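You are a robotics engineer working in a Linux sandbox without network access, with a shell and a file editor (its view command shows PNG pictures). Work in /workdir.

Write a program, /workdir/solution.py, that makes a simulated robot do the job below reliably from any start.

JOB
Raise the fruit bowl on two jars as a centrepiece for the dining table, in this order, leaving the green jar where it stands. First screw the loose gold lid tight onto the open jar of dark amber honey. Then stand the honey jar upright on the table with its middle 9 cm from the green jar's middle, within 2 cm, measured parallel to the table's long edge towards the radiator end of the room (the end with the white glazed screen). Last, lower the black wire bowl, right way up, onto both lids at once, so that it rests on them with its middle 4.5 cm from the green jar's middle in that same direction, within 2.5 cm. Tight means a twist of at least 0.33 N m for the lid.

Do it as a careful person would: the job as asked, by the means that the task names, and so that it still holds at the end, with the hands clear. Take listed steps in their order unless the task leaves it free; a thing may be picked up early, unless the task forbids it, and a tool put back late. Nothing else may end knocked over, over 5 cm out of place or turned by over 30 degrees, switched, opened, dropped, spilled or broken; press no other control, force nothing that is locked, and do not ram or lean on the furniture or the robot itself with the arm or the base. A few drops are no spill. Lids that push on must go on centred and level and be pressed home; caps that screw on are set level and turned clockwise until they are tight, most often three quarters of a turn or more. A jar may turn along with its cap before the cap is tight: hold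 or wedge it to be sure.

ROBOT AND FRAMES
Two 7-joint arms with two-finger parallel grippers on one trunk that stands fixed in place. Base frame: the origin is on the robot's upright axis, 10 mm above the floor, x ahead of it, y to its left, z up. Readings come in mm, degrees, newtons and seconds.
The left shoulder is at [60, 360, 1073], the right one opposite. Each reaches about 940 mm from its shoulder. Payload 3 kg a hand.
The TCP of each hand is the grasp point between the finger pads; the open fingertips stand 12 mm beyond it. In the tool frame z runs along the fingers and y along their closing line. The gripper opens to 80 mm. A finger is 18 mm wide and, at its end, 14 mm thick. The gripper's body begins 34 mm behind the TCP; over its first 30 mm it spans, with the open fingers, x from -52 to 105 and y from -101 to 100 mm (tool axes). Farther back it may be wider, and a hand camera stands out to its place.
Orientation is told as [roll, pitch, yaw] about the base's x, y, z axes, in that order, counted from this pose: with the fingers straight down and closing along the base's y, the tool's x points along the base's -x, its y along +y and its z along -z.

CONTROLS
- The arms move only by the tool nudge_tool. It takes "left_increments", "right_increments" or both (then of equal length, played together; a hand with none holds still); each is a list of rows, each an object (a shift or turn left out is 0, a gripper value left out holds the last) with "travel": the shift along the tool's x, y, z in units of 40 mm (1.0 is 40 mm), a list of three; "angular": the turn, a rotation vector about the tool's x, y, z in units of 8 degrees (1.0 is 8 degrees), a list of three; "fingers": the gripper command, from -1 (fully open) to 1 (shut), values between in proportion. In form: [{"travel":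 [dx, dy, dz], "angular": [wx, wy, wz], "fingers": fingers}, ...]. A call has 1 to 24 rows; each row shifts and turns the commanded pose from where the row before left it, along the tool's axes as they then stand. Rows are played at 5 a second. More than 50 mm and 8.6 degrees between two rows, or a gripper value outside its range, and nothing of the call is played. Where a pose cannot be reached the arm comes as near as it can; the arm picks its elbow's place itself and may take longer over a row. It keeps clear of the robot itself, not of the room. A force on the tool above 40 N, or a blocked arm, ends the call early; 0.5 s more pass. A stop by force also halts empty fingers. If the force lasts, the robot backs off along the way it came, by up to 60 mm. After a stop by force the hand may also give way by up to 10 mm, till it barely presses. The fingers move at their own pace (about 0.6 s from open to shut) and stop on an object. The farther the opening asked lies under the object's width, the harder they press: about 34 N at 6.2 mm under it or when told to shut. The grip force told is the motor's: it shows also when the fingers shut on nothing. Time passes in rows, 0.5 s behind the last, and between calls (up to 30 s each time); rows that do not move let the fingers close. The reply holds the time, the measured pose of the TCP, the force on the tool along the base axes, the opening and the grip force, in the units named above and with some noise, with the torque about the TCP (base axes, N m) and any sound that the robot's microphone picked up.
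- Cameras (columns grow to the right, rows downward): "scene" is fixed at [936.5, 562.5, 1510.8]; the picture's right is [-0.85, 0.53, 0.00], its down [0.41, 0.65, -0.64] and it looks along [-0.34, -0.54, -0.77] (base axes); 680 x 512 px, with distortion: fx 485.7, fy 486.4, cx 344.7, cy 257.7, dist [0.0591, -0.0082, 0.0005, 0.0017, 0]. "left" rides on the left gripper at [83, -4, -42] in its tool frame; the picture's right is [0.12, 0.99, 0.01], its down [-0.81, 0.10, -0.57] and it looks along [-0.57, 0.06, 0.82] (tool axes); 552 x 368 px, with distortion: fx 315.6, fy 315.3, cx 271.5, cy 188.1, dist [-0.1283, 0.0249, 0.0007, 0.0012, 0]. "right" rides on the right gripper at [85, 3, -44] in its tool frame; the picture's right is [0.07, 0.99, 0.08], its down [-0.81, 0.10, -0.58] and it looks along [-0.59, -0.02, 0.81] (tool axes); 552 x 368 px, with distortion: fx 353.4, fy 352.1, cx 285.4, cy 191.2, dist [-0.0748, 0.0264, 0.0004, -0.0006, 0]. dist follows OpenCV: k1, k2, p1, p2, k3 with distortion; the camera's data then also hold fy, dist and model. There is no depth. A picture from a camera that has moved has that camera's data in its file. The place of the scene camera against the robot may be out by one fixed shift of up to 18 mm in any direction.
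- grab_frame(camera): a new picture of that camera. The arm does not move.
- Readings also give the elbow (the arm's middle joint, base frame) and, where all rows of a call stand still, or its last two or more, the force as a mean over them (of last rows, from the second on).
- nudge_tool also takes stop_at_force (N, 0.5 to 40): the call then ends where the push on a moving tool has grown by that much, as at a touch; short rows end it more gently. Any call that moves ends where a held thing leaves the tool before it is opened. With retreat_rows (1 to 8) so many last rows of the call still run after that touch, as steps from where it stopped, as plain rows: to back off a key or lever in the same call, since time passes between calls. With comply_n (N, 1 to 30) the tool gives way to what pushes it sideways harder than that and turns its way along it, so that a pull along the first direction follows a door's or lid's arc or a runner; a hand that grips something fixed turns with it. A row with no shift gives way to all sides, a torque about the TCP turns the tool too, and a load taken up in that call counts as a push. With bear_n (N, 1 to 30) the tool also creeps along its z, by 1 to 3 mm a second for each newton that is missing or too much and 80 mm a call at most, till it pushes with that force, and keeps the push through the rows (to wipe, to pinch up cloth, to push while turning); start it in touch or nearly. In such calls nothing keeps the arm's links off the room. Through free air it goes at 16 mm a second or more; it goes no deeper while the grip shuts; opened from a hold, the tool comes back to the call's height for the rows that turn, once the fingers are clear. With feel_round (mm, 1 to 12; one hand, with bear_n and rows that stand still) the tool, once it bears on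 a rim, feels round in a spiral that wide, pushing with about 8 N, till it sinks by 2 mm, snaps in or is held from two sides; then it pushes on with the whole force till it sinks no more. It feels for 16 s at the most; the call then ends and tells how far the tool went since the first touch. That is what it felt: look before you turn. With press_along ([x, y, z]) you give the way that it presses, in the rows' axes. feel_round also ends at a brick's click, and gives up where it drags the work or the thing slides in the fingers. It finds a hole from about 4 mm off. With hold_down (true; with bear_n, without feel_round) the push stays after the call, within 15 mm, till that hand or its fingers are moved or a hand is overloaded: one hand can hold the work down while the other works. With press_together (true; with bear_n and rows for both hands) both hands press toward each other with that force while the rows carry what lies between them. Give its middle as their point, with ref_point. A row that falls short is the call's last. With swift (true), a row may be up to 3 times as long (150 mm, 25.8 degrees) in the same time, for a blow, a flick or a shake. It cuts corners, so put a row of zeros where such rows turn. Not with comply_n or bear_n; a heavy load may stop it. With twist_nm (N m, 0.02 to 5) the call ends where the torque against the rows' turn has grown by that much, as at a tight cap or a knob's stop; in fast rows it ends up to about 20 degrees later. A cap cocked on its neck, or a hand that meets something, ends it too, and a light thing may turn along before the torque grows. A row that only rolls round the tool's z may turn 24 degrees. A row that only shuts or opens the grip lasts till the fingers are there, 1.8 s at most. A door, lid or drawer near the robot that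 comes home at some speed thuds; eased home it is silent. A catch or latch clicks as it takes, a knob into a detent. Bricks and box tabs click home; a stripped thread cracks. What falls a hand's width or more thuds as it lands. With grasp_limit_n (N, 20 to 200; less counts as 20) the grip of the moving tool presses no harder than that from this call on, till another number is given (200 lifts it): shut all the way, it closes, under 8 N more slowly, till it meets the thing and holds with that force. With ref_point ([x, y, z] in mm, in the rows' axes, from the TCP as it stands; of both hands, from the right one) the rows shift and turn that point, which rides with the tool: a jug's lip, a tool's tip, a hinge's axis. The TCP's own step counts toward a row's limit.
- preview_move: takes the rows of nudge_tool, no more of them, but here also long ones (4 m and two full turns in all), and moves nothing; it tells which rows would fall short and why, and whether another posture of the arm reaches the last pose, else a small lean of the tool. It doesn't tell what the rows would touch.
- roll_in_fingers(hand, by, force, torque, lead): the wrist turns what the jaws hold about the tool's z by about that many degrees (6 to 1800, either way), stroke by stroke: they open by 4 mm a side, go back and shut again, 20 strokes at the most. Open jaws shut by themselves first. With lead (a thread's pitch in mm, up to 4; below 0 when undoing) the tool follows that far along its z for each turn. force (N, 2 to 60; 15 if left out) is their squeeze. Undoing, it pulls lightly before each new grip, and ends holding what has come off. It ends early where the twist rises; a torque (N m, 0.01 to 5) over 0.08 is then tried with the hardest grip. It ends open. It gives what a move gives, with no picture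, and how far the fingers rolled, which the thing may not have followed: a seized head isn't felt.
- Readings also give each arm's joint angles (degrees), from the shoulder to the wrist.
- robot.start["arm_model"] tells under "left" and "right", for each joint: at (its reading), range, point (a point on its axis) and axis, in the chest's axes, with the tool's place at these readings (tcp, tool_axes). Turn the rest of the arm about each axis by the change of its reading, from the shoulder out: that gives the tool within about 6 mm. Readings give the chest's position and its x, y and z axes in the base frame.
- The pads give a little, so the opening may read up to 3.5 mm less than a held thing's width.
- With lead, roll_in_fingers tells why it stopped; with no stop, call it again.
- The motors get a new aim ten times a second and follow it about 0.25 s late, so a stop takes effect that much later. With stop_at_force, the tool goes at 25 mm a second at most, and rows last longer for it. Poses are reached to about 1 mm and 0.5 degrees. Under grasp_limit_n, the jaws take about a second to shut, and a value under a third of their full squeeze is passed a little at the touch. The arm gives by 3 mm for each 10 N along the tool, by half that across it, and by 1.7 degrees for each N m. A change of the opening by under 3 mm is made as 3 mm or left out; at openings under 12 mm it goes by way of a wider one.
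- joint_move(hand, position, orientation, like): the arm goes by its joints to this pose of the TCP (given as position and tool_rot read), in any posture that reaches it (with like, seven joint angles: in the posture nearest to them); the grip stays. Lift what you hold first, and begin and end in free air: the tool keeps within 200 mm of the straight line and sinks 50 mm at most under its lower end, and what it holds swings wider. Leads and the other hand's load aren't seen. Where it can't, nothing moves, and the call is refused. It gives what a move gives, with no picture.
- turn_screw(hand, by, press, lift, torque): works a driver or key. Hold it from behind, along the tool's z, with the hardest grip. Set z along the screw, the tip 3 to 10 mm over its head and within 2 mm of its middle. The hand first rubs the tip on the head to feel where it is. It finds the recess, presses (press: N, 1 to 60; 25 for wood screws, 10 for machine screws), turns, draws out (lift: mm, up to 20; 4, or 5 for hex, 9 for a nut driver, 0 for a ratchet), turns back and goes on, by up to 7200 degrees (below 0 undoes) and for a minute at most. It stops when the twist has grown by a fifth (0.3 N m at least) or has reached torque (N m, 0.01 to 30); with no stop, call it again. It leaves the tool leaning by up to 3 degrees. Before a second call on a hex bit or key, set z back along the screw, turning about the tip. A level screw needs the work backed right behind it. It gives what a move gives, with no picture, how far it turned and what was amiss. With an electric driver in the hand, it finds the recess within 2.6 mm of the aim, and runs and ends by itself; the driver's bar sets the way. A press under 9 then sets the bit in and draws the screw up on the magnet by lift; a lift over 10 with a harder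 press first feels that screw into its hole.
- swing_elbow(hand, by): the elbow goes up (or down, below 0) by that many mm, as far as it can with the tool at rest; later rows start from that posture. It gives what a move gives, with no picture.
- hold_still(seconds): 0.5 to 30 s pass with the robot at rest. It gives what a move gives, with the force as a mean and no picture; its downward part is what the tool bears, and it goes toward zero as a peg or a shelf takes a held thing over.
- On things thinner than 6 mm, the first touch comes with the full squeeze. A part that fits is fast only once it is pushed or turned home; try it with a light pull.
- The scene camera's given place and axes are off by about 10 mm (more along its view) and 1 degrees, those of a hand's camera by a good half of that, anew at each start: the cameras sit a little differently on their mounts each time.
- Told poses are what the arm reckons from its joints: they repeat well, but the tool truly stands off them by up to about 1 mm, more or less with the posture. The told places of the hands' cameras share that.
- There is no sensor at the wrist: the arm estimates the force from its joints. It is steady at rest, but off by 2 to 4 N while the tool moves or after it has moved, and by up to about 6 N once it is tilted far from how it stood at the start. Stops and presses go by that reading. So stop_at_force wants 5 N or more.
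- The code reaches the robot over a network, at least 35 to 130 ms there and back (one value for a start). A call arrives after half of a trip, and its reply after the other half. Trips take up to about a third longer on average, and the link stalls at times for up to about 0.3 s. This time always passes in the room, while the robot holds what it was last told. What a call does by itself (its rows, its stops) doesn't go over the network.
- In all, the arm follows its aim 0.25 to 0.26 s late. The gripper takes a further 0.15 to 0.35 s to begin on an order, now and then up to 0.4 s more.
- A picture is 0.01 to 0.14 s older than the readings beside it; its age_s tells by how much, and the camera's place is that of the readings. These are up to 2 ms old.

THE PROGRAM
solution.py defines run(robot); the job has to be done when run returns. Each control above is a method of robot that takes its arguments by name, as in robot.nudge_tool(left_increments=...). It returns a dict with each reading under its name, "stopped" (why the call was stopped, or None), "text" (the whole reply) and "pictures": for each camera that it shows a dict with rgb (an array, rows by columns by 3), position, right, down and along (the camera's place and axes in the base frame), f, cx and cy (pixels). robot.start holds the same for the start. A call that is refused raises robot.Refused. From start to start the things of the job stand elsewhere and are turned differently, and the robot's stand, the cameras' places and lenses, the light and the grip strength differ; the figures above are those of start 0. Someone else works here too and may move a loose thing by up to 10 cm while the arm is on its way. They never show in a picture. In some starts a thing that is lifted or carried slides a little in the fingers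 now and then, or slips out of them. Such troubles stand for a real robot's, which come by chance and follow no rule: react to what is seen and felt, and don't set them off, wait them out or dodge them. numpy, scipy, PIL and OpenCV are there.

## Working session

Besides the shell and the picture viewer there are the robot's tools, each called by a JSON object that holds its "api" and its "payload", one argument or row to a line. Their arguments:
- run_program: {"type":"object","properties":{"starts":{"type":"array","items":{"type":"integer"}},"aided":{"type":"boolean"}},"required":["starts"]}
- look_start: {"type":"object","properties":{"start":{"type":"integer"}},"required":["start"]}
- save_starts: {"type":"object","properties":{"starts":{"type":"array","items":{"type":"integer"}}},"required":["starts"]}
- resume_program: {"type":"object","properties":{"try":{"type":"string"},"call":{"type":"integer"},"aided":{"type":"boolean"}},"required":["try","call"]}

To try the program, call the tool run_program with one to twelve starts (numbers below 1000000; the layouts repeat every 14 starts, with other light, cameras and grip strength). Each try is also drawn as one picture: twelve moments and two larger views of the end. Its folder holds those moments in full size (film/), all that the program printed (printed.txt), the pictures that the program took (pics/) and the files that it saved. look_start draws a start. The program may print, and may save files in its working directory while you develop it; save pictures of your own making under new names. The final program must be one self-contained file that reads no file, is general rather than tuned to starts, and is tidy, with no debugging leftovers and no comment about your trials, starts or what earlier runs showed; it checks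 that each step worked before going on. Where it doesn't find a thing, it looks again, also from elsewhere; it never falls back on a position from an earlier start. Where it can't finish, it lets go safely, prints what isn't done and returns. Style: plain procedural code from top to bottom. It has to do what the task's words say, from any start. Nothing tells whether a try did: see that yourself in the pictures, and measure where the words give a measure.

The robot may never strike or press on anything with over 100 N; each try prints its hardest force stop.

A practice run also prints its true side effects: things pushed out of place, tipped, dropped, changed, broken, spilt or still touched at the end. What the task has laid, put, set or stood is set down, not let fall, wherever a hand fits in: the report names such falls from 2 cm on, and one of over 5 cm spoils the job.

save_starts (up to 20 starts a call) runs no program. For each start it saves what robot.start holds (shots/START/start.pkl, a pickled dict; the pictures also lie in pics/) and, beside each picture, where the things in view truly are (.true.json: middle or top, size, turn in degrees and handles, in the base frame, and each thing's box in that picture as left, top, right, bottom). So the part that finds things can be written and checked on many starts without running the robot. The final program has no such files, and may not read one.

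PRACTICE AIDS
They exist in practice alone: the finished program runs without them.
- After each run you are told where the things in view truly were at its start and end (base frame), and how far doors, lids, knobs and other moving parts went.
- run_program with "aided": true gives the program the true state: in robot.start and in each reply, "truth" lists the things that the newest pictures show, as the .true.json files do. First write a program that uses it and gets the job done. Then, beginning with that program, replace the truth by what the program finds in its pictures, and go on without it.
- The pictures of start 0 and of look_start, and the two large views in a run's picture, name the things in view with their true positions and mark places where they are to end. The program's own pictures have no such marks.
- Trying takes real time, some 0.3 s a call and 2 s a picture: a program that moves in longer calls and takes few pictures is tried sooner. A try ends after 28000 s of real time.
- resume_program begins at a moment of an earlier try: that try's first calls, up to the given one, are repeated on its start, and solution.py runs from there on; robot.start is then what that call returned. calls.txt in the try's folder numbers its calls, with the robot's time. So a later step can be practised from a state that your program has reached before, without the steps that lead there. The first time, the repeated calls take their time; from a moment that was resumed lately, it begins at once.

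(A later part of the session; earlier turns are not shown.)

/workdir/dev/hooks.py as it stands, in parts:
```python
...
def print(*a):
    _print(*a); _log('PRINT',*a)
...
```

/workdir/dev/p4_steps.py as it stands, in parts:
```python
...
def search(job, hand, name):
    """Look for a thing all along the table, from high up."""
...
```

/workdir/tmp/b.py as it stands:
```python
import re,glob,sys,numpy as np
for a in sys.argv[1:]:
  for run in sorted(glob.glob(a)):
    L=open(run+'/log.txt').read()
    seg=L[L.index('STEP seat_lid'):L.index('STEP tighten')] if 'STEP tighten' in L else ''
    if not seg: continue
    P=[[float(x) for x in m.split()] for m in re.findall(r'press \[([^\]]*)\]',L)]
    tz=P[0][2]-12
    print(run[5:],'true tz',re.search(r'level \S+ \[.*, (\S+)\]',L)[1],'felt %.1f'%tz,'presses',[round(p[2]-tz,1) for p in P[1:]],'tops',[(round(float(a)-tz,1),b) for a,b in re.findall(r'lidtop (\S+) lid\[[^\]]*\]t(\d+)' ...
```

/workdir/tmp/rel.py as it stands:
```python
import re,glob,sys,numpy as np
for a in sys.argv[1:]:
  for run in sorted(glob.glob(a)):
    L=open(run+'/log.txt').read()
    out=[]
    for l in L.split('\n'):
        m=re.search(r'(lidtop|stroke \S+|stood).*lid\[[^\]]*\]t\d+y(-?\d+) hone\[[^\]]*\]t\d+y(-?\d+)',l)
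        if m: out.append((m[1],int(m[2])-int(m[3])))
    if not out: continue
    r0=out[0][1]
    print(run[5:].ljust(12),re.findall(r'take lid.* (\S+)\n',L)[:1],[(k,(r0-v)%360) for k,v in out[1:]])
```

{"api": "run_program", "payload": {
  "starts": [36,39,40,42,44,45,46,49,50,51,52,53],
  "aided": true
}}

```text
start 36: the program ran to its end; ended at 487 s after 320 calls; force stops 0; side effects: none; picture: runs/027_start36/film.png
truly, at the start (base frame, mm): honey jar middle [669.0, -84.0, 775.0], turned -2.0 degrees; dining table top [686.0, 19.0, 727.0], turned 177.0 degrees; wire fruit bowl middle [714.0, 281.0, 764.0], turned 177.0 degrees; lid middle [682.0, -251.0, 734.0], turned 177.0 degrees; jar of pesto middle [794.0, -94.0, 777.0], turned 177.0 degrees; ramekin middle [689.0, -557.0, 750.0], turned 125.0 degrees
truly, at the end (base frame, mm): honey jar middle [787.0, -180.0, 775.0], turned -44.0 degrees; dining table top [686.0, 19.0, 727.0], turned 177.0 degrees; wire fruit bowl middle [788.0, -145.0, 864.0], turned 175.0 degrees; ramekin middle [689.0, -557.0, 750.0], turned 125.0 degrees
The lid is tight: it took a twist of about 1.1 N m.
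The honey jar stands 4 mm from its place.
The bowl rests on both lids, 6 mm from its place.
The centrepiece stands.

start 39: the program ran to its end; ended at 452 s after 298 calls; force stops 0; side effects: none; picture: runs/027_start39/film.png
truly, at the start (base frame, mm): honey jar middle [640.0, -131.0, 774.0], turned -173.0 degrees; dining table top [694.0, 92.0, 726.0], turned -175.0 degrees; wire fruit bowl middle [764.0, 239.0, 762.0], turned 179.0 degrees; jar of pesto middle [806.0, -3.0, 776.0], turned -175.0 degrees; lid middle [728.0, -176.0, 733.0], turned -175.0 degrees; ramekin middle [816.0, -428.0, 748.0], turned -121.0 degrees
truly, at the end (base frame, mm): honey jar middle [814.0, -92.0, 774.0], turned 140.0 degrees; dining table top [694.0, 92.0, 726.0], turned -175.0 degrees; wire fruit bowl middle [808.0, -50.0, 862.0], turned 170.0 degrees
The lid is tight: it took a twist of about 1.0 N m.
The honey jar stands 0 mm from its place.
The bowl rests on both lids, 2 mm from its place.
The centrepiece stands.

start 40: the program ran to its end; ended at 493 s after 319 calls; force stops 0; side effects: none; picture: runs/027_start40/film.png
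truly, at the start (base frame, mm): honey jar middle [571.0, -208.0, 775.0], turned 65.0 degrees; dining table top [689.0, 21.0, 727.0], turned 177.0 degrees; wire fruit bowl middle [662.0, 199.0, 763.0], turned 87.0 degrees; lid middle [685.0, -249.0, 734.0], turned 177.0 degrees; ramekin middle [644.0, -499.0, 749.0], turned -170.0 degrees; jar of pesto middle [789.0, -19.0, 777.0], turned 177.0 degrees
truly, at the end (base frame, mm): honey jar middle [783.0, -110.0, 775.0], turned 5.0 degrees; dining table top [689.0, 21.0, 727.0], turned 177.0 degrees; wire fruit bowl middle [786.0, -67.0, 863.0], turned 76.0 degrees; ramekin middle [644.0, -499.0, 749.0], turned -170.0 degrees
The lid is tight: it took a twist of about 1.1 N m.
The honey jar stands 2 mm from its place.
The bowl rests on both lids, 2 mm from its place.
The centrepiece stands.

start 42: the program ran to its end; ended at 521 s after 342 calls; force stops 0; side effects: none; picture: runs/027_start42/film.png
truly, at the start (base frame, mm): honey jar middle [660.0, -70.0, 773.0], turned 165.0 degrees; dining table top [665.0, 36.0, 725.0], turned -175.0 degrees; wire fruit bowl middle [660.0, 212.0, 762.0], turned -73.0 degrees; lid middle [698.0, -232.0, 732.0], turned -175.0 degrees; jar of pesto middle [728.0, 28.0, 775.0], turned -175.0 degrees
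truly, at the end (base frame, mm): honey jar middle [736.0, -63.0, 773.0], turned 110.0 degrees; dining table top [665.0, 36.0, 725.0], turned -175.0 degrees; wire fruit bowl middle [729.0, -18.0, 862.0], turned -74.0 degrees; ramekin middle [777.0, -519.0, 748.0], turned -140.0 degrees
The lid is tight: it took a twist of about 0.9 N m.
The honey jar stands 1 mm from its place.
The bowl rests on both lids, 2 mm from its place.
The centrepiece stands.

start 44: the program ran to its end; ended at 530 s after 348 calls; force stops 0; side effects: none; picture: runs/027_start44/film.png
truly, at the start (base frame, mm): honey jar middle [657.0, -69.0, 783.0], turned -71.0 degrees; dining table top [702.0, 76.0, 735.0], turned -173.0 degrees; wire fruit bowl middle [753.0, 217.0, 772.0], turned -85.0 degrees; lid middle [743.0, -192.0, 742.0], turned -173.0 degrees; jar of pesto middle [819.0, -148.0, 785.0], turned -173.0 degrees
truly, at the end (base frame, mm): honey jar middle [827.0, -242.0, 783.0], turned -116.0 degrees; dining table top [702.0, 76.0, 735.0], turned -173.0 degrees; wire fruit bowl middle [824.0, -195.0, 872.0], turned -78.0 degrees
tighten_lid: the honey jar is not where it was put
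The lid is tight: it took a twist of about 1.0 N m.
The honey jar stands 5 mm from its place.
The bowl rests on both lids, 2 mm from its place.
The centrepiece stands.

start 45: the program ran to its end; ended at 532 s after 384 calls; force stops 0; side effects: none; picture: runs/027_start45/film.png
truly, at the start (base frame, mm): honey jar middle [534.0, -283.0, 776.0], turned 5.0 degrees; dining table top [653.0, -53.0, 728.0], turned 178.0 degrees; wire fruit bowl middle [770.0, 172.0, 765.0], turned 2.0 degrees; lid middle [653.0, -324.0, 735.0], turned 178.0 degrees; jar of pesto middle [687.0, -133.0, 778.0], turned 178.0 degrees; ramekin middle [633.0, -624.0, 750.0], turned 161.0 degrees; spotted candle middle [993.0, 209.0, 873.0], turned 178.0 degrees
truly, at the end (base frame, mm): honey jar middle [684.0, -222.0, 776.0], turned -57.0 degrees; dining table top [653.0, -53.0, 728.0], turned 178.0 degrees; wire fruit bowl middle [681.0, -179.0, 864.0], turned 2.0 degrees; ramekin middle [633.0, -624.0, 750.0], turned 161.0 degrees; lid middle [684.0, -222.0, 820.0], turned -154.0 degrees
The lid is tight: it took a twist of about 0.9 N m.
The honey jar stands 1 mm from its place.
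The bowl rests on both lids, 3 mm from its place.
The centrepiece stands.

start 46: the program ran to its end; ended at 523 s after 368 calls; force stops 0; side effects: none; picture: runs/027_start46/film.png
truly, at the start (base frame, mm): honey jar middle [570.0, 21.0, 786.0], turned -108.0 degrees; dining table top [676.0, 60.0, 738.0], turned 180.0 degrees; wire fruit bowl middle [710.0, 298.0, 774.0], turned -83.0 degrees; lid middle [686.0, -210.0, 745.0], turned 180.0 degrees; ramekin middle [676.0, -440.0, 760.0], turned 130.0 degrees; jar of pesto middle [724.0, 27.0, 788.0], turned 180.0 degrees
truly, at the end (base frame, mm): honey jar middle [725.0, -64.0, 786.0], turned -162.0 degrees; wire fruit bowl middle [723.0, -20.0, 874.0], turned -76.0 degrees; ramekin middle [676.0, -440.0, 760.0], turned 130.0 degrees
The lid is tight: it took a twist of about 0.8 N m.
The honey jar stands 1 mm from its place.
The bowl rests on both lids, 2 mm from its place.
The centrepiece stands.

start 49: the program ran to its end; ended at 511 s after 342 calls; force stops 0; side effects: none; picture: runs/027_start49/film.png
truly, at the start (base frame, mm): honey jar middle [559.0, 29.0, 791.0], turned 86.0 degrees; dining table top [655.0, 109.0, 743.0], turned -173.0 degrees; wire fruit bowl middle [636.0, 419.0, 780.0], turned 95.0 degrees; jar of pesto middle [665.0, -7.0, 793.0], turned -173.0 degrees; lid middle [697.0, -158.0, 750.0], turned -173.0 degrees; ramekin middle [767.0, -384.0, 766.0], turned -175.0 degrees
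truly, at the end (base frame, mm): honey jar middle [677.0, -95.0, 791.0], turned 41.0 degrees; dining table top [655.0, 109.0, 743.0], turned -173.0 degrees; wire fruit bowl middle [669.0, -56.0, 880.0], turned 104.0 degrees; ramekin middle [767.0, -384.0, 766.0], turned -175.0 degrees
The lid is tight: it took a twist of about 0.9 N m.
The honey jar stands 3 mm from its place.
The bowl rests on both lids, 7 mm from its place.
The centrepiece stands.

start 50: the program ran to its end; ended at 470 s after 324 calls; force stops 0; side effects: none; picture: runs/027_start50/film.png
truly, at the start (base frame, mm): honey jar middle [669.0, -84.0, 775.0], turned -2.0 degrees; dining table top [686.0, 19.0, 727.0], turned 177.0 degrees; wire fruit bowl middle [714.0, 281.0, 764.0], turned 177.0 degrees; lid middle [682.0, -251.0, 734.0], turned 177.0 degrees; ramekin middle [689.0, -557.0, 750.0], turned 125.0 degrees; jar of pesto middle [794.0, -94.0, 777.0], turned 177.0 degrees
truly, at the end (base frame, mm): honey jar middle [791.0, -184.0, 775.0], turned -44.0 degrees; dining table top [686.0, 19.0, 727.0], turned 177.0 degrees; wire fruit bowl middle [788.0, -142.0, 864.0], turned 175.0 degrees; ramekin middle [689.0, -557.0, 750.0], turned 125.0 degrees
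The lid is tight: it took a twist of about 0.9 N m.
The honey jar stands 1 mm from its place.
The bowl rests on both lids, 3 mm from its place.
The centrepiece stands.

start 51: the program ran to its end; ended at 525 s after 349 calls; force stops 0; side effects: none; picture: runs/027_start51/film.png
truly, at the start (base frame, mm): honey jar middle [683.0, -62.0, 788.0], turned -84.0 degrees; dining table top [720.0, 88.0, 740.0], turned -176.0 degrees; wire fruit bowl middle [783.0, 466.0, 776.0], turned -165.0 degrees; lid middle [748.0, -180.0, 747.0], turned -176.0 degrees; jar of pesto middle [756.0, 131.0, 790.0], turned -176.0 degrees; ramekin middle [732.0, -441.0, 762.0], turned -173.0 degrees
truly, at the end (base frame, mm): wire fruit bowl middle [760.0, 85.0, 876.0], turned -165.0 degrees; ramekin middle [732.0, -441.0, 762.0], turned -173.0 degrees
tighten_lid: stopped in row 3 (right hand): the held thing left the tool; the commanded pose is now the measured one
The lid is tight: it took a twist of about 0.8 N m.
The honey jar stands 1 mm from its place.
The bowl rests on both lids, 2 mm from its place.
The centrepiece stands.

start 52: the program ran to its end; ended at 516 s after 340 calls; force stops 0; side effects: none; picture: runs/027_start52/film.png
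truly, at the start (base frame, mm): honey jar middle [642.0, -59.0, 774.0], turned -156.0 degrees; dining table top [657.0, 94.0, 726.0], turned -173.0 degrees; wire fruit bowl middle [729.0, 480.0, 764.0], turned -78.0 degrees; lid middle [698.0, -173.0, 733.0], turned -173.0 degrees; jar of pesto middle [740.0, -62.0, 776.0], turned -173.0 degrees; spotted candle middle [954.0, 404.0, 871.0], turned -173.0 degrees; ramekin middle [783.0, -382.0, 749.0], turned -179.0 degrees; amber candlestick middle [954.0, 404.0, 756.0], turned -173.0 degrees
truly, at the end (base frame, mm): honey jar middle [749.0, -151.0, 774.0], turned 161.0 degrees; dining table top [657.0, 94.0, 726.0], turned -173.0 degrees; wire fruit bowl middle [743.0, -109.0, 863.0], turned -76.0 degrees
The lid is tight: it took a twist of about 1.0 N m.
The honey jar stands 1 mm from its place.
The bowl rests on both lids, 1 mm from its place.
The centrepiece stands.

start 53: the program ran to its end; ended at 411 s after 290 calls; force stops 0; side effects: honey jar/cap on the floor; picture: runs/027_start53/film.png
truly, at the start (base frame, mm): honey jar middle [640.0, -131.0, 774.0], turned -173.0 degrees; dining table top [694.0, 92.0, 726.0], turned -175.0 degrees; wire fruit bowl middle [764.0, 239.0, 762.0], turned 179.0 degrees; lid middle [728.0, -176.0, 733.0], turned -175.0 degrees
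truly, at the end (base frame, mm): honey jar middle [643.0, -130.0, 774.0], turned -172.0 degrees; dining table top [694.0, 92.0, 726.0], turned -175.0 degrees; wire fruit bowl middle [764.0, 239.0, 762.0], turned 179.0 degrees
run_lid_down: the honey jar is nowhere to be seen
run_lid_down: the honey jar is nowhere to be seen
run_lid_down: the honey jar is nowhere to be seen
run_lid_down: the honey jar is nowhere to be seen
run_lid_down: the honey jar is nowhere to be seen
run_lid_down: the honey jar is nowhere to be seen
Not done: screwing the lid tight; standing the honey jar by the green jar; resting the bowl on both lids.
```

```bash
cd /workdir && sed -n '/STEP seat_lid/,$p' runs/027_start53/log.txt | cut -c1-240 | head -50; python3 tmp/b.py 'runs/027_*'; python3 tmp/rel.py 'runs/027_*'
```

```text
[60 94s] STEP seat_lid
[64 99s] spot right v15 lid [ 728.  -174.6] 0.59 err [0.  1.4]
[64 99s] spot right v15 open jar [ 640.5 -129.9] 0.45 err [0.5 1.1]
[64 99s] spot right v15 green jar [804.5  -0.9] 0.83 err [-1.5  2.1]
[67 106s] spot right v16 open jar [ 641.2 -127.6] 0.76 err [1.2 3.4]
[67 106s] mouth [ 640.1 -129.2] hone[ 640 -131  774]t0y-173
[70 109s] spot right v17 lid [ 729.  -174.6] 0.73 err [1.  1.4]
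[74 115s] spot right v18 lid [ 728.8 -175.1] 0.57 err [0.8 0.9]
[79 122s] take lid [ 729.  -174.6  739.6] (120, 0, 0) 58.7 25.6
[80 124s]   mv nudge_tool lid[ 728 -176  851]t0y-175
[81 125s]   mv nudge_tool lid[ 640 -130  884]t0y-175
[83 126s] spot right v19 open jar [ 639.1 -129.2] 0.55 err [-0.9  1.8]
[84 128s]   mv nudge_tool lid[ 633 -134  839]t0y-175
[85 130s]   mv nudge_tool lid[ 634 -134  829]t0y-175
[86 131s] press [ 634.2 -132.7  835.6] F 7.93
[88 133s]   mv nudge_tool lid[ 633 -135  835]t0y-175
[89 134s]   mv nudge_tool lid[ 640 -130  832]t0y-175
[92 137s]   mv nudge_tool lid[ 641 -130  829]t1y-174
[93 139s] press [ 640.9 -129.   835.6] F 7.86
[94 144s]   mv nudge_tool lid[ 640 -133  821]t0y-175
[94 144s]   >> nudge_tool ['the right tool went since the first touch: [-0.2, -3.4, -8.1]', 'stopped in row 10 (right hand): it sank and bears again, or is held from two sides; the commanded pose is now the measured one']
[94 144s] neck True [ 640.8 -132.6  827.5]
[96 146s]   mv nudge_tool hone[ 642 -129  774]t0y-172
[96 146s]   mv nudge_tool lid[537  15 757]t161y-159
[97 147s]   >> hold_still ['heard: thud']
[97 147s] STEP run_lid_down
[101 151s] spot right v20 honey jar [744.8 -59.6] 0.05 err [101.8  70.4]
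[122 180s] PRINT run_lid_down: the honey jar is nowhere to be seen
[133 195s] spot right v28 honey jar [746.  -59.6] 0.06 err [103.   70.4]
[154 224s] PRINT run_lid_down: the honey jar is nowhere to be seen
[165 238s] spot right v36 honey jar [745.  -60.6] 0.07 err [102.   69.4]
[186 268s] PRINT run_lid_down: the honey jar is nowhere to be seen
[197 283s] spot right v44 honey jar [745.  -60.3] 0.06 err [102.   69.7]
[218 314s] PRINT run_lid_down: the honey jar is nowhere to be seen
[229 328s] spot right v52 honey jar [744.3 -61.8] 0.05 err [101.3  68.2]
[250 359s] PRINT run_lid_down: the honey jar is nowhere to be seen
[261 374s] spot right v60 honey jar [745.3 -60.1] 0.07 err [102.3  69.9]
[282 404s] PRINT run_lid_down: the honey jar is nowhere to be seen
[290 411s] PRINT Not done: screwing the lid tight; standing the honey jar by the green jar; resting the bowl on both lids.
027_start36 true tz 727.0 felt 727.7 presses [109.4, 101.8, 114.4, 111.6] tops [(102.4, '0'), (99.6, '0')] F ['37.8']
027_start39 true tz 726.0 felt 725.5 presses [109.8, 102.6, 114.5, 111.7] tops [(102.5, '0'), (99.7, '0')] F ['27.7']
027_start40 true tz 727.0 felt 727.0 presses [108.9, 101.4, 114.4, 111.5] tops [(102.4, '0'), (99.5, '0')] F ['34.7']
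027_start42 true tz 725.0 felt 725.3 presses [109.0, 101.7, 114.3, 111.8] tops [(102.3, '0'), (99.8, '0')] F ['36.3']
027_start44 true tz 735.0 felt 735.3 presses [108.2, 104.9, 114.4, 111.7] tops [(102.4, '0'), (99.7, '0')] F ['44.3']
027_start45 true tz 728.0 felt 728.5 presses [109.4, 101.8, 114.1, 111.4] tops [(102.1, '0'), (99.4, '0')] F ['24.7']
027_start46 true tz 738.0 felt 738.3 presses [113.1, 105.4, 114.4, 111.8] tops [(102.4, '0'), (99.8, '0')] F ['33.9']
027_start49 true tz 743.0 felt 743.8 presses [108.3, 100.9, 114.3, 111.8] tops [(102.3, '0'), (99.8, '0')] F ['38.4']
027_start50 true tz 727.0 felt 727.8 presses [109.1, 101.6, 114.4, 111.5] tops [(102.4, '0'), (99.5, '0')] F ['28.1']
027_start51 true tz 740.0 felt 740.0 presses [108.5, 101.0, 114.6, 111.7] tops [(102.6, '0'), (99.7, '0')] F ['33.7']
027_start52 true tz 726.0 felt 726.4 presses [109.7, 102.5, 114.5, 111.8] tops [(102.5, '0'), (99.8, '0')] F ['38.2']
027_start36  ['37.8'] [('lidtop', 249), ('stroke 1.11', 270), ('stood', 270)]
027_start39  ['27.7'] [('lidtop', 249), ('stroke 0.95', 269), ('stood', 269)]
027_start40  ['34.7'] [('lidtop', 248), ('stroke 1.10', 269), ('stood', 269)]
027_start42  ['36.3'] [('lidtop', 250), ('stroke 0.68', 270), ('stroke 0.88', 270), ('stood', 270)]
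027_start44  ['44.3'] [('lidtop', 237), ('stroke 1.04', 255), ('stood', 254)]
027_start45  ['24.7'] [('lidtop', 250), ('stroke 0.68', 270), ('stroke 0.91', 270), ('stood', 270)]
027_start46  ['33.9'] [('lidtop', 250), ('stroke 0.56', 268), ('stroke 0.81', 270), ('stood', 270)]
027_start49  ['38.4'] [('lidtop', 250), ('stroke 0.93', 270), ('stood', 269)]
027_start50  ['28.1'] [('lidtop', 253), ('stroke 0.95', 271), ('stood', 271)]
027_start51  ['33.7'] [('lidtop', 249), ('stroke 0.82', 270), ('stood', 270)]
027_start52  ['38.2'] [('lidtop', 249), ('stroke 0.98', 270), ('stood', 269)]
```

View /workdir/runs/027_start53/film.png

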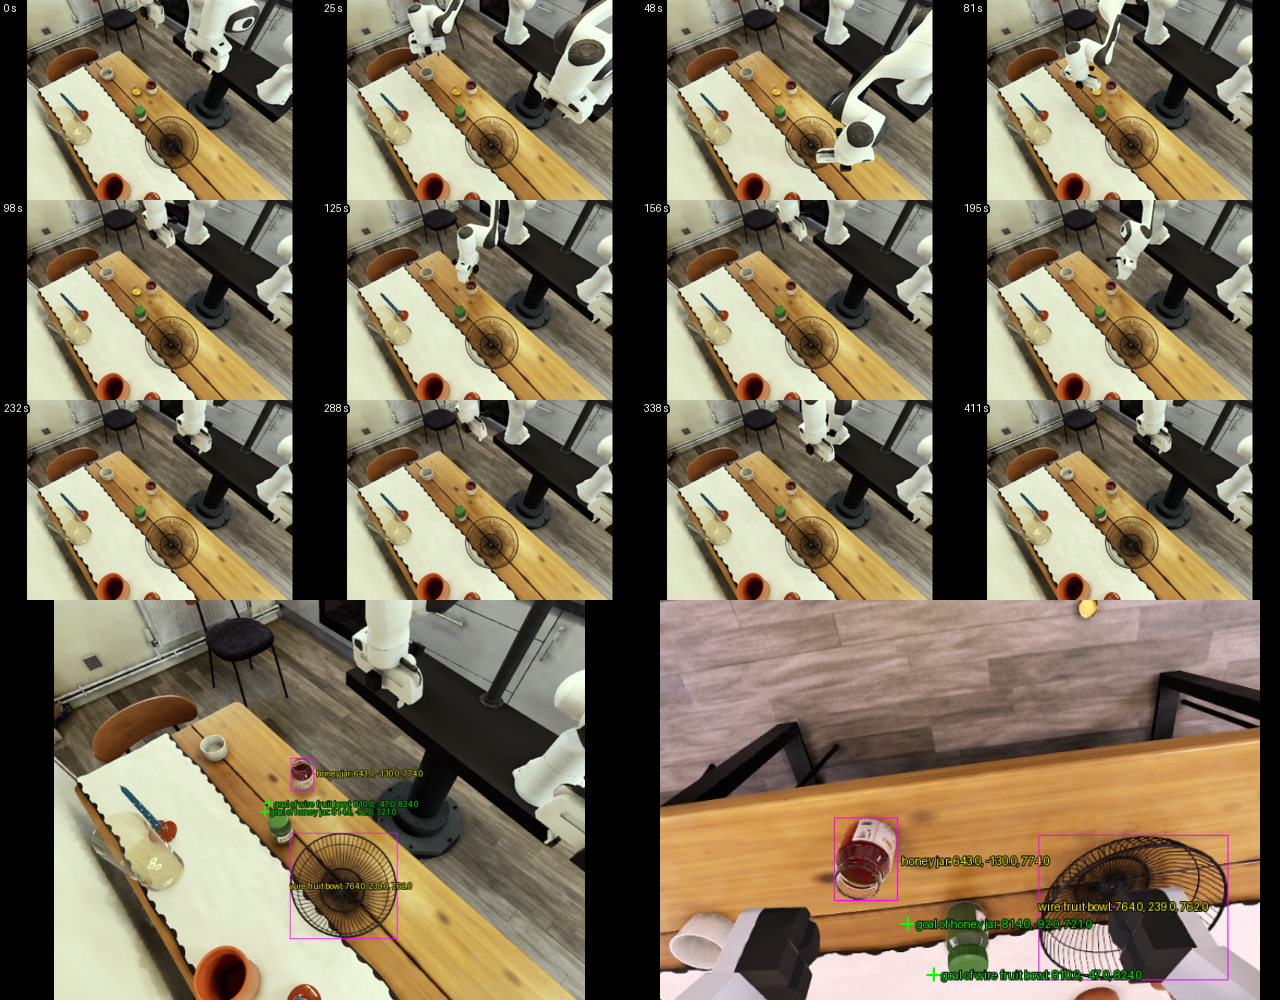

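```bash
cd /workdir && sed -n '/STEP seat_lid/,/STEP stand/p' runs/027_start44/log.txt | cut -c1-220 | head -90
```

```text
[60 91s] STEP seat_lid
[64 95s] spot right v15 lid [ 742.2 -189.8] 0.64 err [-0.8  2.2]
[64 95s] spot right v15 open jar [657.8 -69.6] 0.48 err [ 0.8 -0.6]
[64 95s] spot right v15 green jar [ 817.5 -146.1] 0.84 err [-1.5  1.9]
[67 102s] spot right v16 open jar [660.  -67.6] 0.69 err [3.  1.4]
[67 102s] mouth [657.7 -68.1] hone[657 -69 783]t0y-71
[70 104s] spot right v17 lid [ 743.2 -191.1] 0.77 err [0.2 0.9]
[74 110s] spot right v18 lid [ 743.8 -191.8] 0.52 err [0.8 0.2]
[80 118s] take lid [ 743.2 -191.1  748.5] (65, 0, 0) 58.2 44.3
[81 119s]   mv nudge_tool lid[ 742 -192  862]t0y-173
[82 121s]   mv nudge_tool lid[658 -70 893]t0y-174
[84 122s] spot right v19 open jar [658.4 -67.6] 0.49 err [1.4 1.4]
[85 124s]   mv nudge_tool lid[649 -66 847]t1y-173
[86 125s]   mv nudge_tool lid[650 -66 838]t1y-173
[87 127s] press [650.9 -63.9 843.5] F 7.44
[89 128s]   mv nudge_tool lid[650 -65 843]t0y-174
[90 130s]   mv nudge_tool lid[657 -69 842]t0y-173
[93 133s]   mv nudge_tool lid[658 -70 837]t2y-170
[94 134s]   mv nudge_tool lid[657 -70 835]t6y-170
[95 135s]   mv nudge_tool lid[658 -69 834]t9y-170
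[96 137s] press [658.  -68.7 840.2] F 8.07
[97 153s]   mv nudge_tool hone[659 -66 784]t2y-54
[97 153s]   mv nudge_tool lid[659 -64 831]t2y-167
[97 153s]   >> nudge_tool ['the right tool went since the first touch: [2.3, 6.0, -3.5]']
[97 153s] neck True [660.2 -62.6 836.6]
[99 156s]   mv nudge_tool lid[659 -67 830]t0y-167
[100 157s] STEP run_lid_down
[104 162s] spot right v20 honey jar [658.5 -66.3] 0.60 err [-0.5  0.7]
[110 170s] press [659.4 -66.8 849.7] F 8.16
[113 174s] lidtop 837.7 lid[659 -67 830]t0y-167 hone[659 -67 783]t0y-53
[116 178s] spot right v21 honey jar [658.  -67.1] 0.57 err [-1.  -0.1]
[122 185s] take honey jar [658.5 -66.3 834.7] (np.float64(216.13646037106315), 0, 0) 57.9 43.7
[123 190s]   mv nudge_tool hone[659 -63 783]t0y-64
[123 190s]   mv nudge_tool lid[659 -63 829]t0y49
[124 195s]   mv nudge_tool hone[660 -67 783]t0y-112
[124 195s]   mv nudge_tool lid[660 -67 828]t0y-103
[133 208s] spot right v22 honey jar [659.5 -65.3] 0.51 err [-0.5  1.7]
[139 217s] press [659.5 -65.4 847. ] F 6.73
[142 220s] lidtop 835.0 lid[660 -67 828]t0y-103 hone[660 -67 783]t0y-112
[142 220s] STEP tighten_lid
[145 226s] spot right v23 green jar [ 817.2 -146.2] 0.83 err [-1.8  1.8]
[145 226s] spot right v23 bowl [744.  220.3] 0.26 err [-9.   3.3]
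[148 233s] spot right v24 honey jar [660.2 -65.8] 0.60 err [0.2 1.2]
[151 236s] spot right v25 honey jar [660.7 -66.3] 0.52 err [0.7 0.7]
[155 242s] take honey jar [660.2 -65.8 832. ] (150, 0, 0) 58.2 43.8
[156 245s]   mv nudge_tool hone[663 -63 784]t3y-114
[156 245s]   mv nudge_tool lid[661 -65 829]t3y-105
[157 246s]   mv nudge_tool hone[661 -61 784]t3y-114
[157 246s]   mv nudge_tool lid[659 -61 829]t3y-105
[158 246s]   mv nudge_tool hone[661 -58 784]t3y-114
[158 246s]   mv nudge_tool lid[658 -58 829]t3y-104
[160 248s]   mv nudge_tool hone[660 -53 785]t5y-114
[160 248s]   mv nudge_tool lid[656 -52 830]t5y-104
[163 251s]   >> nudge_tool ["stopped in row 4 (right hand): the force on the tool changed by as much as was asked; the commanded pose now lies on the row's line, as far along as the tool got"]
[164 252s]   mv nudge_tool hone[664 -55 783]t0y-113
[164 252s]   mv nudge_tool lid[664 -55 828]t0y-104
[166 255s] shifted honey jar [653.8 -50.3]
[169 257s] spot right v26 honey jar [663.  -54.3] 0.65 err [-1.   0.7]
[169 257s] PRINT tighten_lid: the honey jar is not where it was put
[180 271s] spot right v27 green jar [ 817.5 -146.5] 0.83 err [-1.5  1.5]
[180 271s] spot right v27 bowl [743.8 220.5] 0.27 err [-9.2  3.5]
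[183 277s] spot right v28 honey jar [663.3 -54. ] 0.61 err [-0.7  1. ]
[186 280s] spot right v29 honey jar [664.3 -54.5] 0.51 err [0.3 0.5]
[192 287s] take honey jar [663.3 -54.  832. ] (150, 0, 0) 57.9 44.3
[193 289s]   mv nudge_tool hone[664 -54 795]t0y-114
[193 289s]   mv nudge_tool lid[664 -54 840]t0y-104
[194 289s]   mv nudge_tool hone[659 -54 795]t1y-114
[194 289s]   mv nudge_tool lid[660 -53 839]t1y-104
[195 290s]   mv nudge_tool hone[655 -50 794]t0y-114
[195 290s]   mv nudge_tool lid[655 -50 839]t0y-104
[196 292s]   mv nudge_tool hone[655 -51 783]t0y-114
[196 292s]   mv nudge_tool lid[655 -51 828]t0y-104
[197 293s]   mv nudge_tool hone[652 -55 783]t0y-112
[197 293s]   mv nudge_tool lid[652 -55 828]t0y-103
[199 295s] shifted honey jar [653.8 -50.3]
[202 298s] spot right v30 honey jar [651.5 -54.8] 0.60 err [-0.5  0.2]
[208 313s] spot left v31 honey jar [651.3 -55.5] 0.48 err [-0.7 -0.5]
[211 316s] spot left v32 honey jar [649.3 -54.8] 0.42 err [-2.7  0.2]
[220 333s] spot right v33 honey jar [649.3 -54.3] 0.60 err [-2.7  0.7]
[264 377s] stroke 1.04 [177.4 -35.    0. ] [0.06, 0.3, 0.39, 0.43, 0.43, 0.48, 0.56, 0.55, 0.54, 0.56, 0.72, 0.65, 1.1] lid[652 -55 828]t0y-121 hone[652 -55 783]t0y-112
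[272 398s] PRINT The lid is tight: it took a twist of about 1.0 N m.
[272 398s] STEP stand_honey_jar
```

```bash
cd /workdir && cat dev/ld.py dev/evalspot.py; cat > tmp/cen.py <<'EOF'
import re,glob,sys,numpy as np
np.set_printoptions(precision=1,suppress=True)
f=lambda s:np.array([float(x) for x in s.split()])
for a in sys.argv[1:]:
  for run in sorted(glob.glob(a)):
    L=open(run+'/log.txt').read()
    if 'STEP run_lid' not in L: continue
    seg=L[L.index('STEP seat_lid'):L.index('STEP run_lid')]
    m=re.search(r'mouth \[([^\]]*)\] hone\[([^\]]*)\]',seg)
    em=f(m[1])-f(m[2])[:2]
    sj=re.findall(r'open jar \[[^\]]*\] \S+ err \[([^\]]*)\]',seg)
    sl=re.findall(r' lid \[[^\]]*\] \S+ err \[([^\]]*)\]',seg)
    P=[f(x) for x in re.findall(r'press \[([^\]]*)\]',seg)]
    print(run[5:].ljust(12),'mouth',em,'spotjar',f(sj[1]),'lid',f(sl[1]),'take',re.search(r'take lid \[[^\]]*\] \((\d+)',seg)[1],'hand-jar',P[1][:2]-f(m[2])[:2],'sink %.1f'%(P[0][2]-P[1][2]),'FEEL' if 'first touch' in seg else '')
EOF
python3 tmp/cen.py 'runs/02[01267]_*'
```

```text
import pickle,glob,time,sys,os
for f in ('p1_head','p2a_geom','p2b_arms','p3_vision'): exec(open(f'/workdir/dev/{f}.py').read())
np.set_printoptions(precision=1,suppress=True,linewidth=220)
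TN={'lid':'lid','open jar':'honey jar','honey jar':'honey jar','green jar':'jar of pesto','ramekin':'ramekin','bowl':'wire fruit bowl'}
def load(run):
    V,job=pickle.load(open(run+'/data.pkl','rb'))
    pics=sorted(p for p in glob.glob(run+'/pics/*.png') if not os.path.basename(p).startswith('000'))[-len(V):]
    out=[]
    for (h,v,T,n,ps,op),p in zip(V,pics):
        v['rgb']=cv2.imread(p)[...,::-1].copy(); v['free']=cv2.imdecode(v['free'],0); v.update(hand=h,T=T,n=n,pose=ps,op=op,file=p); out.append(v)
    return out,job
def draw(v,rings,sc=1):
    im=cv2.resize(v['rgb'][...,::-1],None,fx=sc,fy=sc)
    for r,c in rings:
        px,seen=project(v,r)
        for p in px[seen]: cv2.circle(im,tuple(((p+0.5)*sc).astype(int)),1,c,-1)
    return im
exec(open('/workdir/dev/ld.py').read())
import re
from multiprocessing import Pool
cv2.setNumThreads(1)
if os.environ.get('X'): exec(os.environ['X'])
def one(run):
    V,job=load(run); out=[]; seen=set(); job['height']=dict(HEIGHT)
    for l in open(run+'/log.txt'):
        m=re.search(r'spot (\w+) v(\d+) ([a-z ]+) \[',l)
        if not m or m[3] in('bowl','ramekin'): continue
        v=mounted(V[int(m[2])],job['fix'][m[1]]); name=m[3]; tn=TN[name]
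        if tn not in v['T']: continue
        t=np.array(v['T'][tn]['centre'],float); top=np.r_[t[:2],job['table']+HEIGHT[name]]
        d=np.linalg.norm(v['at']-top); down=(v['at']-top)[2]/d>0.95
        key=(name,'far' if d>260 else 'down' if down else 'close-'+v['hand'])
        if (key,round(d/10)) in seen: continue
        seen.add((key,round(d/10)))
        if name=='honey jar': job['height'][name]=v['T']['lid']['centre'][2]+7-job['table']
        t0=time.time(); f,s=spot(job,v['hand'],v,name,t[:2],130 if d<260 else 300); dt=time.time()-t0
        tops=level_grid(top-UP,200,300,3).reshape(-1,3); inw=(tops[:,:2]-job['edge'])@job['inward']
        tops=tops[(np.linalg.norm(tops-top,axis=1)>22)&(inw>0)&(inw<400)]
        fs=thing_scores(v,name,tops,job['wood'][v['hand']],1.0).max()
        out.append((key,np.linalg.norm(f-t[:2]),s,fs,dt,run[5:]+':'+m[2]))
    return out
runs=[r for a in sys.argv[1:] for r in sorted(glob.glob(a))]
res=sum(Pool(4).map(one,runs),[])
for k in sorted({r[0] for r in res}):
    a=np.array([r[1:5] for r in res if r[0]==k]); n=[r[5] for r in res if r[0]==k]
    print(k,len(a),'err %.1f max %.1f (%s) score min %.2f (%s) mean %.2f false max %.2f t %.1f'%(a[:,0].mean(),a[:,0].max(),n[a[:,0].argmax()],a[:,1].min(),n[a[:,1].argmin()],a[:,1].mean(),a[:,2].max(),a[:,3].max()))
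020_start0   mouth [ 1.1 -1.4] spotjar [ 2.5 -1. ] lid [ 0.8 -1.2] take 150 hand-jar [ 1.3 -2. ] sink 7.4 
020_start2   mouth [1.2 0.9] spotjar [-1.8 -0.9] lid [0.5 0.6] take 65 hand-jar [0.8 0.6] sink 7.4 
020_start3   mouth [ 2. -1.] spotjar [-0.2  0.4] lid [ 0.5 -0.3] take 150 hand-jar [ 0.4 -1.4] sink 7.4 
020_start4   mouth [ 2.1 -2.2] spotjar [ 0.8 -3. ] lid [ 0.8 -1. ] take 150 hand-jar [ 3.6 -2.3] sink 1.0 FEEL
020_start5   mouth [0.1 0.4] spotjar [1.  1.6] lid [0.5 0.6] take 135 hand-jar [-0.7  0.1] sink 7.7 
020_start7   mouth [0.2 0. ] spotjar [-0.2 -1.5] lid [ 0.5 -0.3] take 150 hand-jar [-0.3  0.2] sink 7.2 
021_start10  mouth [ 0.2 -1.1] spotjar [-0.5 -1.1] lid [ 1.  -1.1] take 95 hand-jar [ 0.5 -0.6] sink 7.3 
021_start11  mouth [-0.3 -0.4] spotjar [-2.2 -0.4] lid [ 0.2 -0.4] take 120 hand-jar [-0.3 -0.2] sink 7.5 
021_start12  mouth [0.4 0.5] spotjar [2.2 1.6] lid [0.5 0.3] take 150 hand-jar [-0.1  0.2] sink 7.5 
021_start13  mouth [ 1.9 -1.5] spotjar [0.2 0.2] lid [0.2 0.2] take 150 hand-jar [ 2.3 -1.3] sink 4.8 
021_start14  mouth [ 0.5 -0.4] spotjar [-0.2  0.3] lid [0.2 0.3] take 150 hand-jar [ 0.7 -0.1] sink 7.6 
021_start15  mouth [0.3 1.3] spotjar [1.  2.4] lid [1.8 0.4] take 150 hand-jar [1.1 1.9] sink 0.9 FEEL
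021_start8   mouth [ 1.7 -1.7] spotjar [-0.2 -2.2] lid [ 0.5 -0.2] take 150 hand-jar [ 2.2 -1. ] sink 0.1 FEEL
021_start9   mouth [ 0.3 -0.9] spotjar [0.  0.1] lid [-0.2 -0.7] take 150 hand-jar [-0.3 -1.1] sink 7.5 
022_start15  mouth [0.5 1.2] spotjar [2.  0.7] lid [1.8 0.7] take 150 hand-jar [0.6 0.1] sink 7.5 
022_start16  mouth [0.8 0.5] spotjar [0.5 2.6] lid [0.5 0.6] take 65 hand-jar [1.4 0.9] sink 7.6 
022_start17  mouth [ 0.8 -0.8] spotjar [-0.8 -2.5] lid [ 0.2 -0.5] take 150 hand-jar [ 0.7 -1.3] sink 7.5 
022_start18  mouth [0.1 0.5] spotjar [-2.  -0.8] lid [-0.2  0.5] take 150 hand-jar [0.1 1.2] sink 7.7 
022_start19  mouth [-0.1  0.3] spotjar [-0.2  2.1] lid [0.5 0.3] take 135 hand-jar [-0.2  0.9] sink 0.0 FEEL
022_start20  mouth [0.4 0.5] spotjar [ 0.  -1.6] lid [ 0.  -0.4] take 175 hand-jar [0.3 0.7] sink 7.5 
022_start9   mouth [ 0.2 -0.8] spotjar [ 2.  -1.7] lid [ 0.  -0.7] take 150 hand-jar [-0.1 -0.6] sink 7.3 
026_start13  mouth [-0.1 -0.4] spotjar [ 2.2 -0.4] lid [ 0.  -0.2] take 150 hand-jar [-0.4 -1.2] sink 7.5 
026_start35  mouth [-0.4 -0.4] spotjar [-2.5  0. ] lid [-0.8 -0.7] take 150 hand-jar [-0.4  0.6] sink 7.2 
026_start37  mouth [-0.4 -0.4] spotjar [-0.2  1.4] lid [-0.5 -0.1] take 150 hand-jar [-0.3  0.3] sink 7.4 
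026_start38  mouth [-1.   0.7] spotjar [0.2 1.5] lid [0.  0.5] take 95 hand-jar [-1.2  1.1] sink 7.4 
026_start41  mouth [-0.5 -1.4] spotjar [-2.5 -2.5] lid [-0.5 -1.2] take 150 hand-jar [-0.1 -1.1] sink 7.4 
026_start43  mouth [0.7 0.3] spotjar [-1.2 -0.8] lid [ 0.8 -0.3] take 150 hand-jar [1.4 0.1] sink 7.0 
026_start47  mouth [ 0.7 -0.1] spotjar [-1.  -1.4] lid [ 1.5 -0.4] take 135 hand-jar [ 0.9 -0.3] sink 7.4 
026_start48  mouth [-0.1  0.2] spotjar [ 0.5 -1.4] lid [-0.2 -0.9] take 175 hand-jar [0.7 0. ] sink 7.1 
027_start36  mouth [ 0.6 -0.9] spotjar [ 0.1 -0.4] lid [ 0.  -0.5] take 150 hand-jar [ 0.7 -0.7] sink 7.6 
027_start39  mouth [-0.4 -0.3] spotjar [-2.2 -1.1] lid [ 0.5 -0.6] take 120 hand-jar [-1.   0.1] sink 7.2 
027_start40  mouth [0.2 0.1] spotjar [ 2.8 -0. ] lid [0.5 0.2] take 150 hand-jar [ 0.4 -0.9] sink 7.5 
027_start42  mouth [-0.4 -1.3] spotjar [-2.5 -0.1] lid [-0.5 -0.1] take 150 hand-jar [ 0.  -0.7] sink 7.3 
027_start44  mouth [0.7 0.9] spotjar [3.  1.4] lid [0.2 0.9] take 65 hand-jar [1.  0.3] sink 3.3 FEEL
027_start45  mouth [0.5 0. ] spotjar [-2.  -0.3] lid [-0.5  0.7] take 150 hand-jar [-0.1 -0.2] sink 7.6 
027_start46  mouth [0.4 0.8] spotjar [ 1.8 -0.6] lid [ 0.5 -0.1] take 150 hand-jar [0.4 1. ] sink 7.7 
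027_start49  mouth [0.4 0.3] spotjar [ 1.5 -1.6] lid [ 0.5 -2.9] take 150 hand-jar [0.3 0.7] sink 7.4 
027_start50  mouth [ 0.5 -0.4] spotjar [-1.  -1.6] lid [ 0.5 -0.1] take 150 hand-jar [-0.1 -0.7] sink 7.5 
027_start51  mouth [ 0.2 -0.2] spotjar [-0.5 -2.1] lid [ 0.  -0.1] take 150 hand-jar [0.2 0.5] sink 7.5 
027_start52  mouth [-0.6 -0.9] spotjar [1.2 0.5] lid [ 0.5 -0.8] take 95 hand-jar [-1.3 -0.9] sink 7.2 
027_start53  mouth [0.1 1.8] spotjar [1.2 3.4] lid [1.  1.4] take 120 hand-jar [0.9 2. ] sink 0.0 FEEL
```

```bash
cd /workdir && for r in 020_start4 021_start15 021_start8 022_start19 021_start13 027_start46; do echo == $r; sed -n '/take lid/,/STEP tighten/p' runs/$r/log.txt | grep -v "spot " | cut -c1-200 ; grep -m1 mouth runs/$r/log.txt; done
```

```text
== 020_start4
[78 113s] take lid [ 686.8 -211.   751.7] (150, 0, 0) 58.1 33.8
[79 115s]   mv nudge_tool lid[ 686 -210  863]t0y180
[80 118s]   mv nudge_tool lid[571  20 881]t0y180
[83 120s]   mv nudge_tool lid[568  14 851]t0y180
[84 122s]   mv nudge_tool lid[568  14 841]t0y180
[85 123s] press [569.   12.3 847.7] F 8.13
[86 124s]   mv nudge_tool lid[566  13 843]t0y179
[87 125s]   mv nudge_tool lid[571  20 844]t0y180
[88 127s]   mv nudge_tool lid[572  20 840]t3y179
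[89 128s] press [573.6  18.7 846.7] F 7.71
[90 134s]   mv nudge_tool lid[572  22 834]t0y178
[90 134s]   >> nudge_tool ['the right tool went since the first touch: [-1.0, 2.3, -7.2]', 'stopped in row 10 (right hand): it sank and bears again, or is held from two sides; the commanded pose is no
[90 134s] neck True [572.5  21.2 839.5]
[93 138s] STEP run_lid_down
[103 150s] press [572.4  20.8 853. ] F 8.37
[106 154s] lidtop 841.0 lid[571  22 833]t0y177 hone[571  22 786]t0y-110
[115 165s] take honey jar [571.5  20.9 838. ] (np.float64(226.67764572431258), 0, 0) 57.8 33.6
[116 170s]   mv nudge_tool hone[573  23 786]t0y-120
[117 175s]   mv nudge_tool lid[572  22 831]t0y-119
[132 197s] press [575.   19.4 849.9] F 7.25
[135 201s] lidtop 837.9 lid[572  22 831]t0y-120 hone[572  22 786]t0y-141
[135 201s] STEP tighten_lid
[67 100s] mouth [572.1  18.8] hone[570  21 786]t0y-108
== 021_start15
[83 120s] take lid [ 750.8 -195.6  747.1] (150, 0, 0) 58.6 36.6
[84 122s]   mv nudge_tool lid[ 749 -195  860]t0y-173
[85 124s]   mv nudge_tool lid[626 -79 891]t0y-173
[88 126s]   mv nudge_tool lid[622 -85 846]t0y-173
[89 128s]   mv nudge_tool lid[622 -85 837]t0y-173
[90 129s] press [623.8 -84.9 843. ] F 7.74
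[92 132s]   mv nudge_tool lid[626 -78 840]t0y-173
[93 133s]   mv nudge_tool lid[627 -78 836]t3y-173
[94 134s] press [628.1 -78.1 842.1] F 7.76
[95 138s]   mv nudge_tool lid[628 -80 829]t0y-174
[95 138s]   >> nudge_tool ['the right tool went since the first touch: [1.1, -2.7, -6.9]', 'stopped in row 10 (right hand): it sank and bears again, or is held from two sides; the commanded pose is no
[95 138s] neck True [629.4 -80.7 835.3]
[96 139s]   mv nudge_tool lid[628 -80 832]t0y-174
[97 140s]   mv nudge_tool lid[627 -81 829]t0y-174
[98 141s] STEP run_lid_down
[108 153s] press [627.9 -80.3 848.4] F 8.0
[111 157s] lidtop 836.4 lid[628 -80 829]t0y-174 hone[628 -81 782]t0y-4
[118 166s] take honey jar [627.4 -80.5 833.4] (np.float64(216.2288193313813), 0, 0) 58.0 37.0
[119 171s]   mv nudge_tool hone[630 -81 782]t0y-17
[119 171s]   mv nudge_tool lid[630 -81 828]t0y43
[120 176s]   mv nudge_tool hone[628 -79 782]t0y-35
[120 176s]   mv nudge_tool lid[628 -79 827]t0y-108
[135 197s] press [628.2 -78.3 845.7] F 7.05
[138 201s] lidtop 833.7 lid[628 -79 827]t0y-108 hone[628 -79 782]t0y-35
[138 201s] STEP tighten_lid
[68 104s] mouth [627.3 -78.7] hone[627 -80 782]t0y-3
== 021_start8
[79 116s] take lid [ 682.5 -251.2  741.5] (150, 0, 0) 57.8 30.0
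[80 118s]   mv nudge_tool lid[ 681 -251  853]t0y177
[81 120s]   mv nudge_tool lid[670 -85 882]t0y176
[84 122s]   mv nudge_tool lid[667 -92 836]t0y176
[85 124s]   mv nudge_tool lid[668 -92 830]t0y176
[86 125s] press [668.7 -92.  841.3] F 7.92
[87 126s]   mv nudge_tool lid[664 -92 831]t0y176
[88 127s]   mv nudge_tool lid[667 -93 837]t0y176
[89 128s]   mv nudge_tool lid[670 -85 833]t1y176
[91 131s]   mv nudge_tool lid[671 -85 830]t0y176
[92 132s] press [671.2 -85.  841.2] F 7.99
[93 136s]   mv nudge_tool lid[671 -85 823]t0y176
[93 136s]   >> nudge_tool ['the right tool went since the first touch: [-0.2, 0.0, -7.2]', 'stopped in row 10 (right hand): it sank and bears again, or is held from two sides; the commanded pose is no
[93 136s] neck True [671.2 -85.  833.8]
[94 137s]   mv nudge_tool lid[671 -85 826]t0y176
[95 138s]   mv nudge_tool lid[669 -87 826]t11y172
[96 139s] STEP run_lid_down
[105 149s]   mv nudge_tool lid[670 -85 823]t0y172
[107 152s] press [669.7 -87.4 842.7] F 8.11
[110 156s] lidtop 830.7 lid[670 -85 823]t0y172 hone[670 -86 775]t0y-2
[117 165s] take honey jar [669.2 -87.  827.7] (np.float64(214.1385203526582), 0, 0) 58.7 30.0
[118 170s]   mv nudge_tool hone[674 -88 776]t1y-20
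[118 170s]   mv nudge_tool lid[673 -88 822]t1y28
[119 175s]   mv nudge_tool hone[670 -86 775]t0y-41
[119 175s]   mv nudge_tool lid[670 -86 820]t0y-124
[134 197s] press [670.  -86.6 840. ] F 7.14
[137 201s] lidtop 828.0 lid[670 -86 820]t0y-125 hone[670 -86 775]t0y-42
[137 201s] STEP tighten_lid
[68 104s] mouth [670.7 -85.7] hone[669 -84 775]t0y-2
== 022_start19
[80 117s] take lid [ 723.5 -240.7  745.9] (135, 0, 0) 58.0 35.0
[81 119s]   mv nudge_tool lid[ 723 -241  857]t0y-176
[82 120s]   mv nudge_tool lid[ 669 -110  890]t0y-176
[85 123s]   mv nudge_tool lid[ 663 -117  845]t0y-176
[86 124s]   mv nudge_tool lid[ 664 -116  835]t0y-176
[87 126s] press [ 664.6 -116.2  842.6] F 7.97
[89 128s]   mv nudge_tool lid[ 663 -116  842]t1y-176
[90 129s]   mv nudge_tool lid[ 668 -110  839]t1y-176
[93 132s]   mv nudge_tool lid[ 669 -110  835]t1y-177
[94 133s] press [ 668.8 -110.1  842.6] F 7.81
[95 136s]   mv nudge_tool lid[ 670 -110  828]t0y-176
[95 136s]   >> nudge_tool ['the right tool went since the first touch: [1.4, 0.3, -7.4]', 'stopped in row 10 (right hand): it sank and bears again, or is held from two sides; the commanded pose is now
[95 136s] neck True [ 670.2 -109.9  835.3]
[98 140s] STEP run_lid_down
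[108 152s] press [ 670.3 -110.3  846.9] F 7.98
[111 156s] lidtop 834.9 lid[ 670 -109  828]t0y-176 hone[ 670 -110  780]t0y-104
[119 166s] take honey jar [ 670.  -109.7  831.9] (np.float64(212.3153785969453), 0, 0) 58.0 35.1
[120 171s]   mv nudge_tool hone[ 673 -109  781]t0y-113
[121 176s]   mv nudge_tool lid[ 673 -109  825]t0y-111
[123 178s]   mv nudge_tool hone[ 679 -109  780]t0y-136
[123 178s]   mv nudge_tool lid[ 679 -109  825]t0y-112
[136 198s] press [ 678.  -108.4  844.3] F 8.04
[139 202s] lidtop 832.3 lid[ 679 -109  825]t0y-112 hone[ 679 -109  780]t0y-136
[139 202s] STEP tighten_lid
[67 102s] mouth [ 668.9 -110.7] hone[ 669 -111  780]t0y-104
== 021_start13
[80 123s] take lid [ 710.2 -233.8  747.6] (150, 0, 0) 58.6 21.3
[81 125s]   mv nudge_tool lid[ 710 -233  860]t0y-179
[82 127s]   mv nudge_tool lid[656 -66 892]t0y-179
[85 130s]   mv nudge_tool lid[652 -73 847]t1y-179
[86 131s]   mv nudge_tool lid[652 -73 838]t1y-179
[88 134s] press [652.8 -73.  843.2] F 8.13
[90 136s]   mv nudge_tool lid[655 -67 841]t0y-179
[93 140s]   mv nudge_tool lid[656 -66 833]t10y180
[94 141s] press [656.3 -66.3 838.4] F 7.63
[94 141s] neck True [656.3 -66.3 838.4]
[97 144s] STEP run_lid_down
[108 158s] press [656.3 -66.2 853.2] F 7.86
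[111 162s] lidtop 841.2 lid[655 -66 832]t10y180 hone[654 -65 782]t0y-97
[118 171s] take honey jar [655.8 -66.5 838.2] (np.float64(216.2216780026073), 0, 0) 59.5 20.7
[119 176s]   mv nudge_tool hone[659 -65 782]t0y-108
[119 176s]   mv nudge_tool lid[658 -65 831]t7y34
[122 184s]   mv nudge_tool lid[659 -65 830]t0y-118
[136 205s] press [659.2 -65.3 848.6] F 8.29
[139 209s] lidtop 836.6 lid[659 -65 830]t0y-118 hone[659 -65 782]t0y-108
[139 209s] STEP tighten_lid
[67 108s] mouth [655.9 -66.5] hone[654 -65 782]t0y-96
== 027_start46
[80 118s] take lid [ 686.5 -210.1  751.5] (150, 0, 0) 58.1 33.9
[81 119s]   mv nudge_tool lid[ 686 -210  864]t0y178
[82 122s]   mv nudge_tool lid[571  22 892]t1y176
[85 125s]   mv nudge_tool lid[567  15 847]t1y176
[86 126s]   mv nudge_tool lid[567  15 841]t1y176
[87 128s] press [567.2  15.1 851.4] F 7.87
[89 130s]   mv nudge_tool lid[570  22 844]t1y176
[90 131s]   mv nudge_tool lid[571  22 835]t1y176
[92 134s] press [570.4  22.  843.7] F 7.98
[92 134s] neck True [570.4  22.  843.7]
[95 137s] STEP run_lid_down
[106 150s] press [569.5  22.3 852.7] F 7.61
[109 154s] lidtop 840.7 lid[570  23 833]t0y176 hone[570  23 786]t0y-108
[119 166s] take honey jar [569.6  22.5 837.7] (np.float64(226.88877984235725), 0, 0) 57.9 33.9
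[120 171s]   mv nudge_tool hone[572  23 786]t0y-118
[120 171s]   mv nudge_tool lid[572  23 832]t0y31
[136 198s] press [570.7  23.4 850.1] F 7.46
[139 201s] lidtop 838.1 lid[571  24 831]t0y-120 hone[571  24 786]t0y-154
[139 201s] STEP tighten_lid
[68 102s] mouth [570.4  21.8] hone[570  21 786]t0y-108
```

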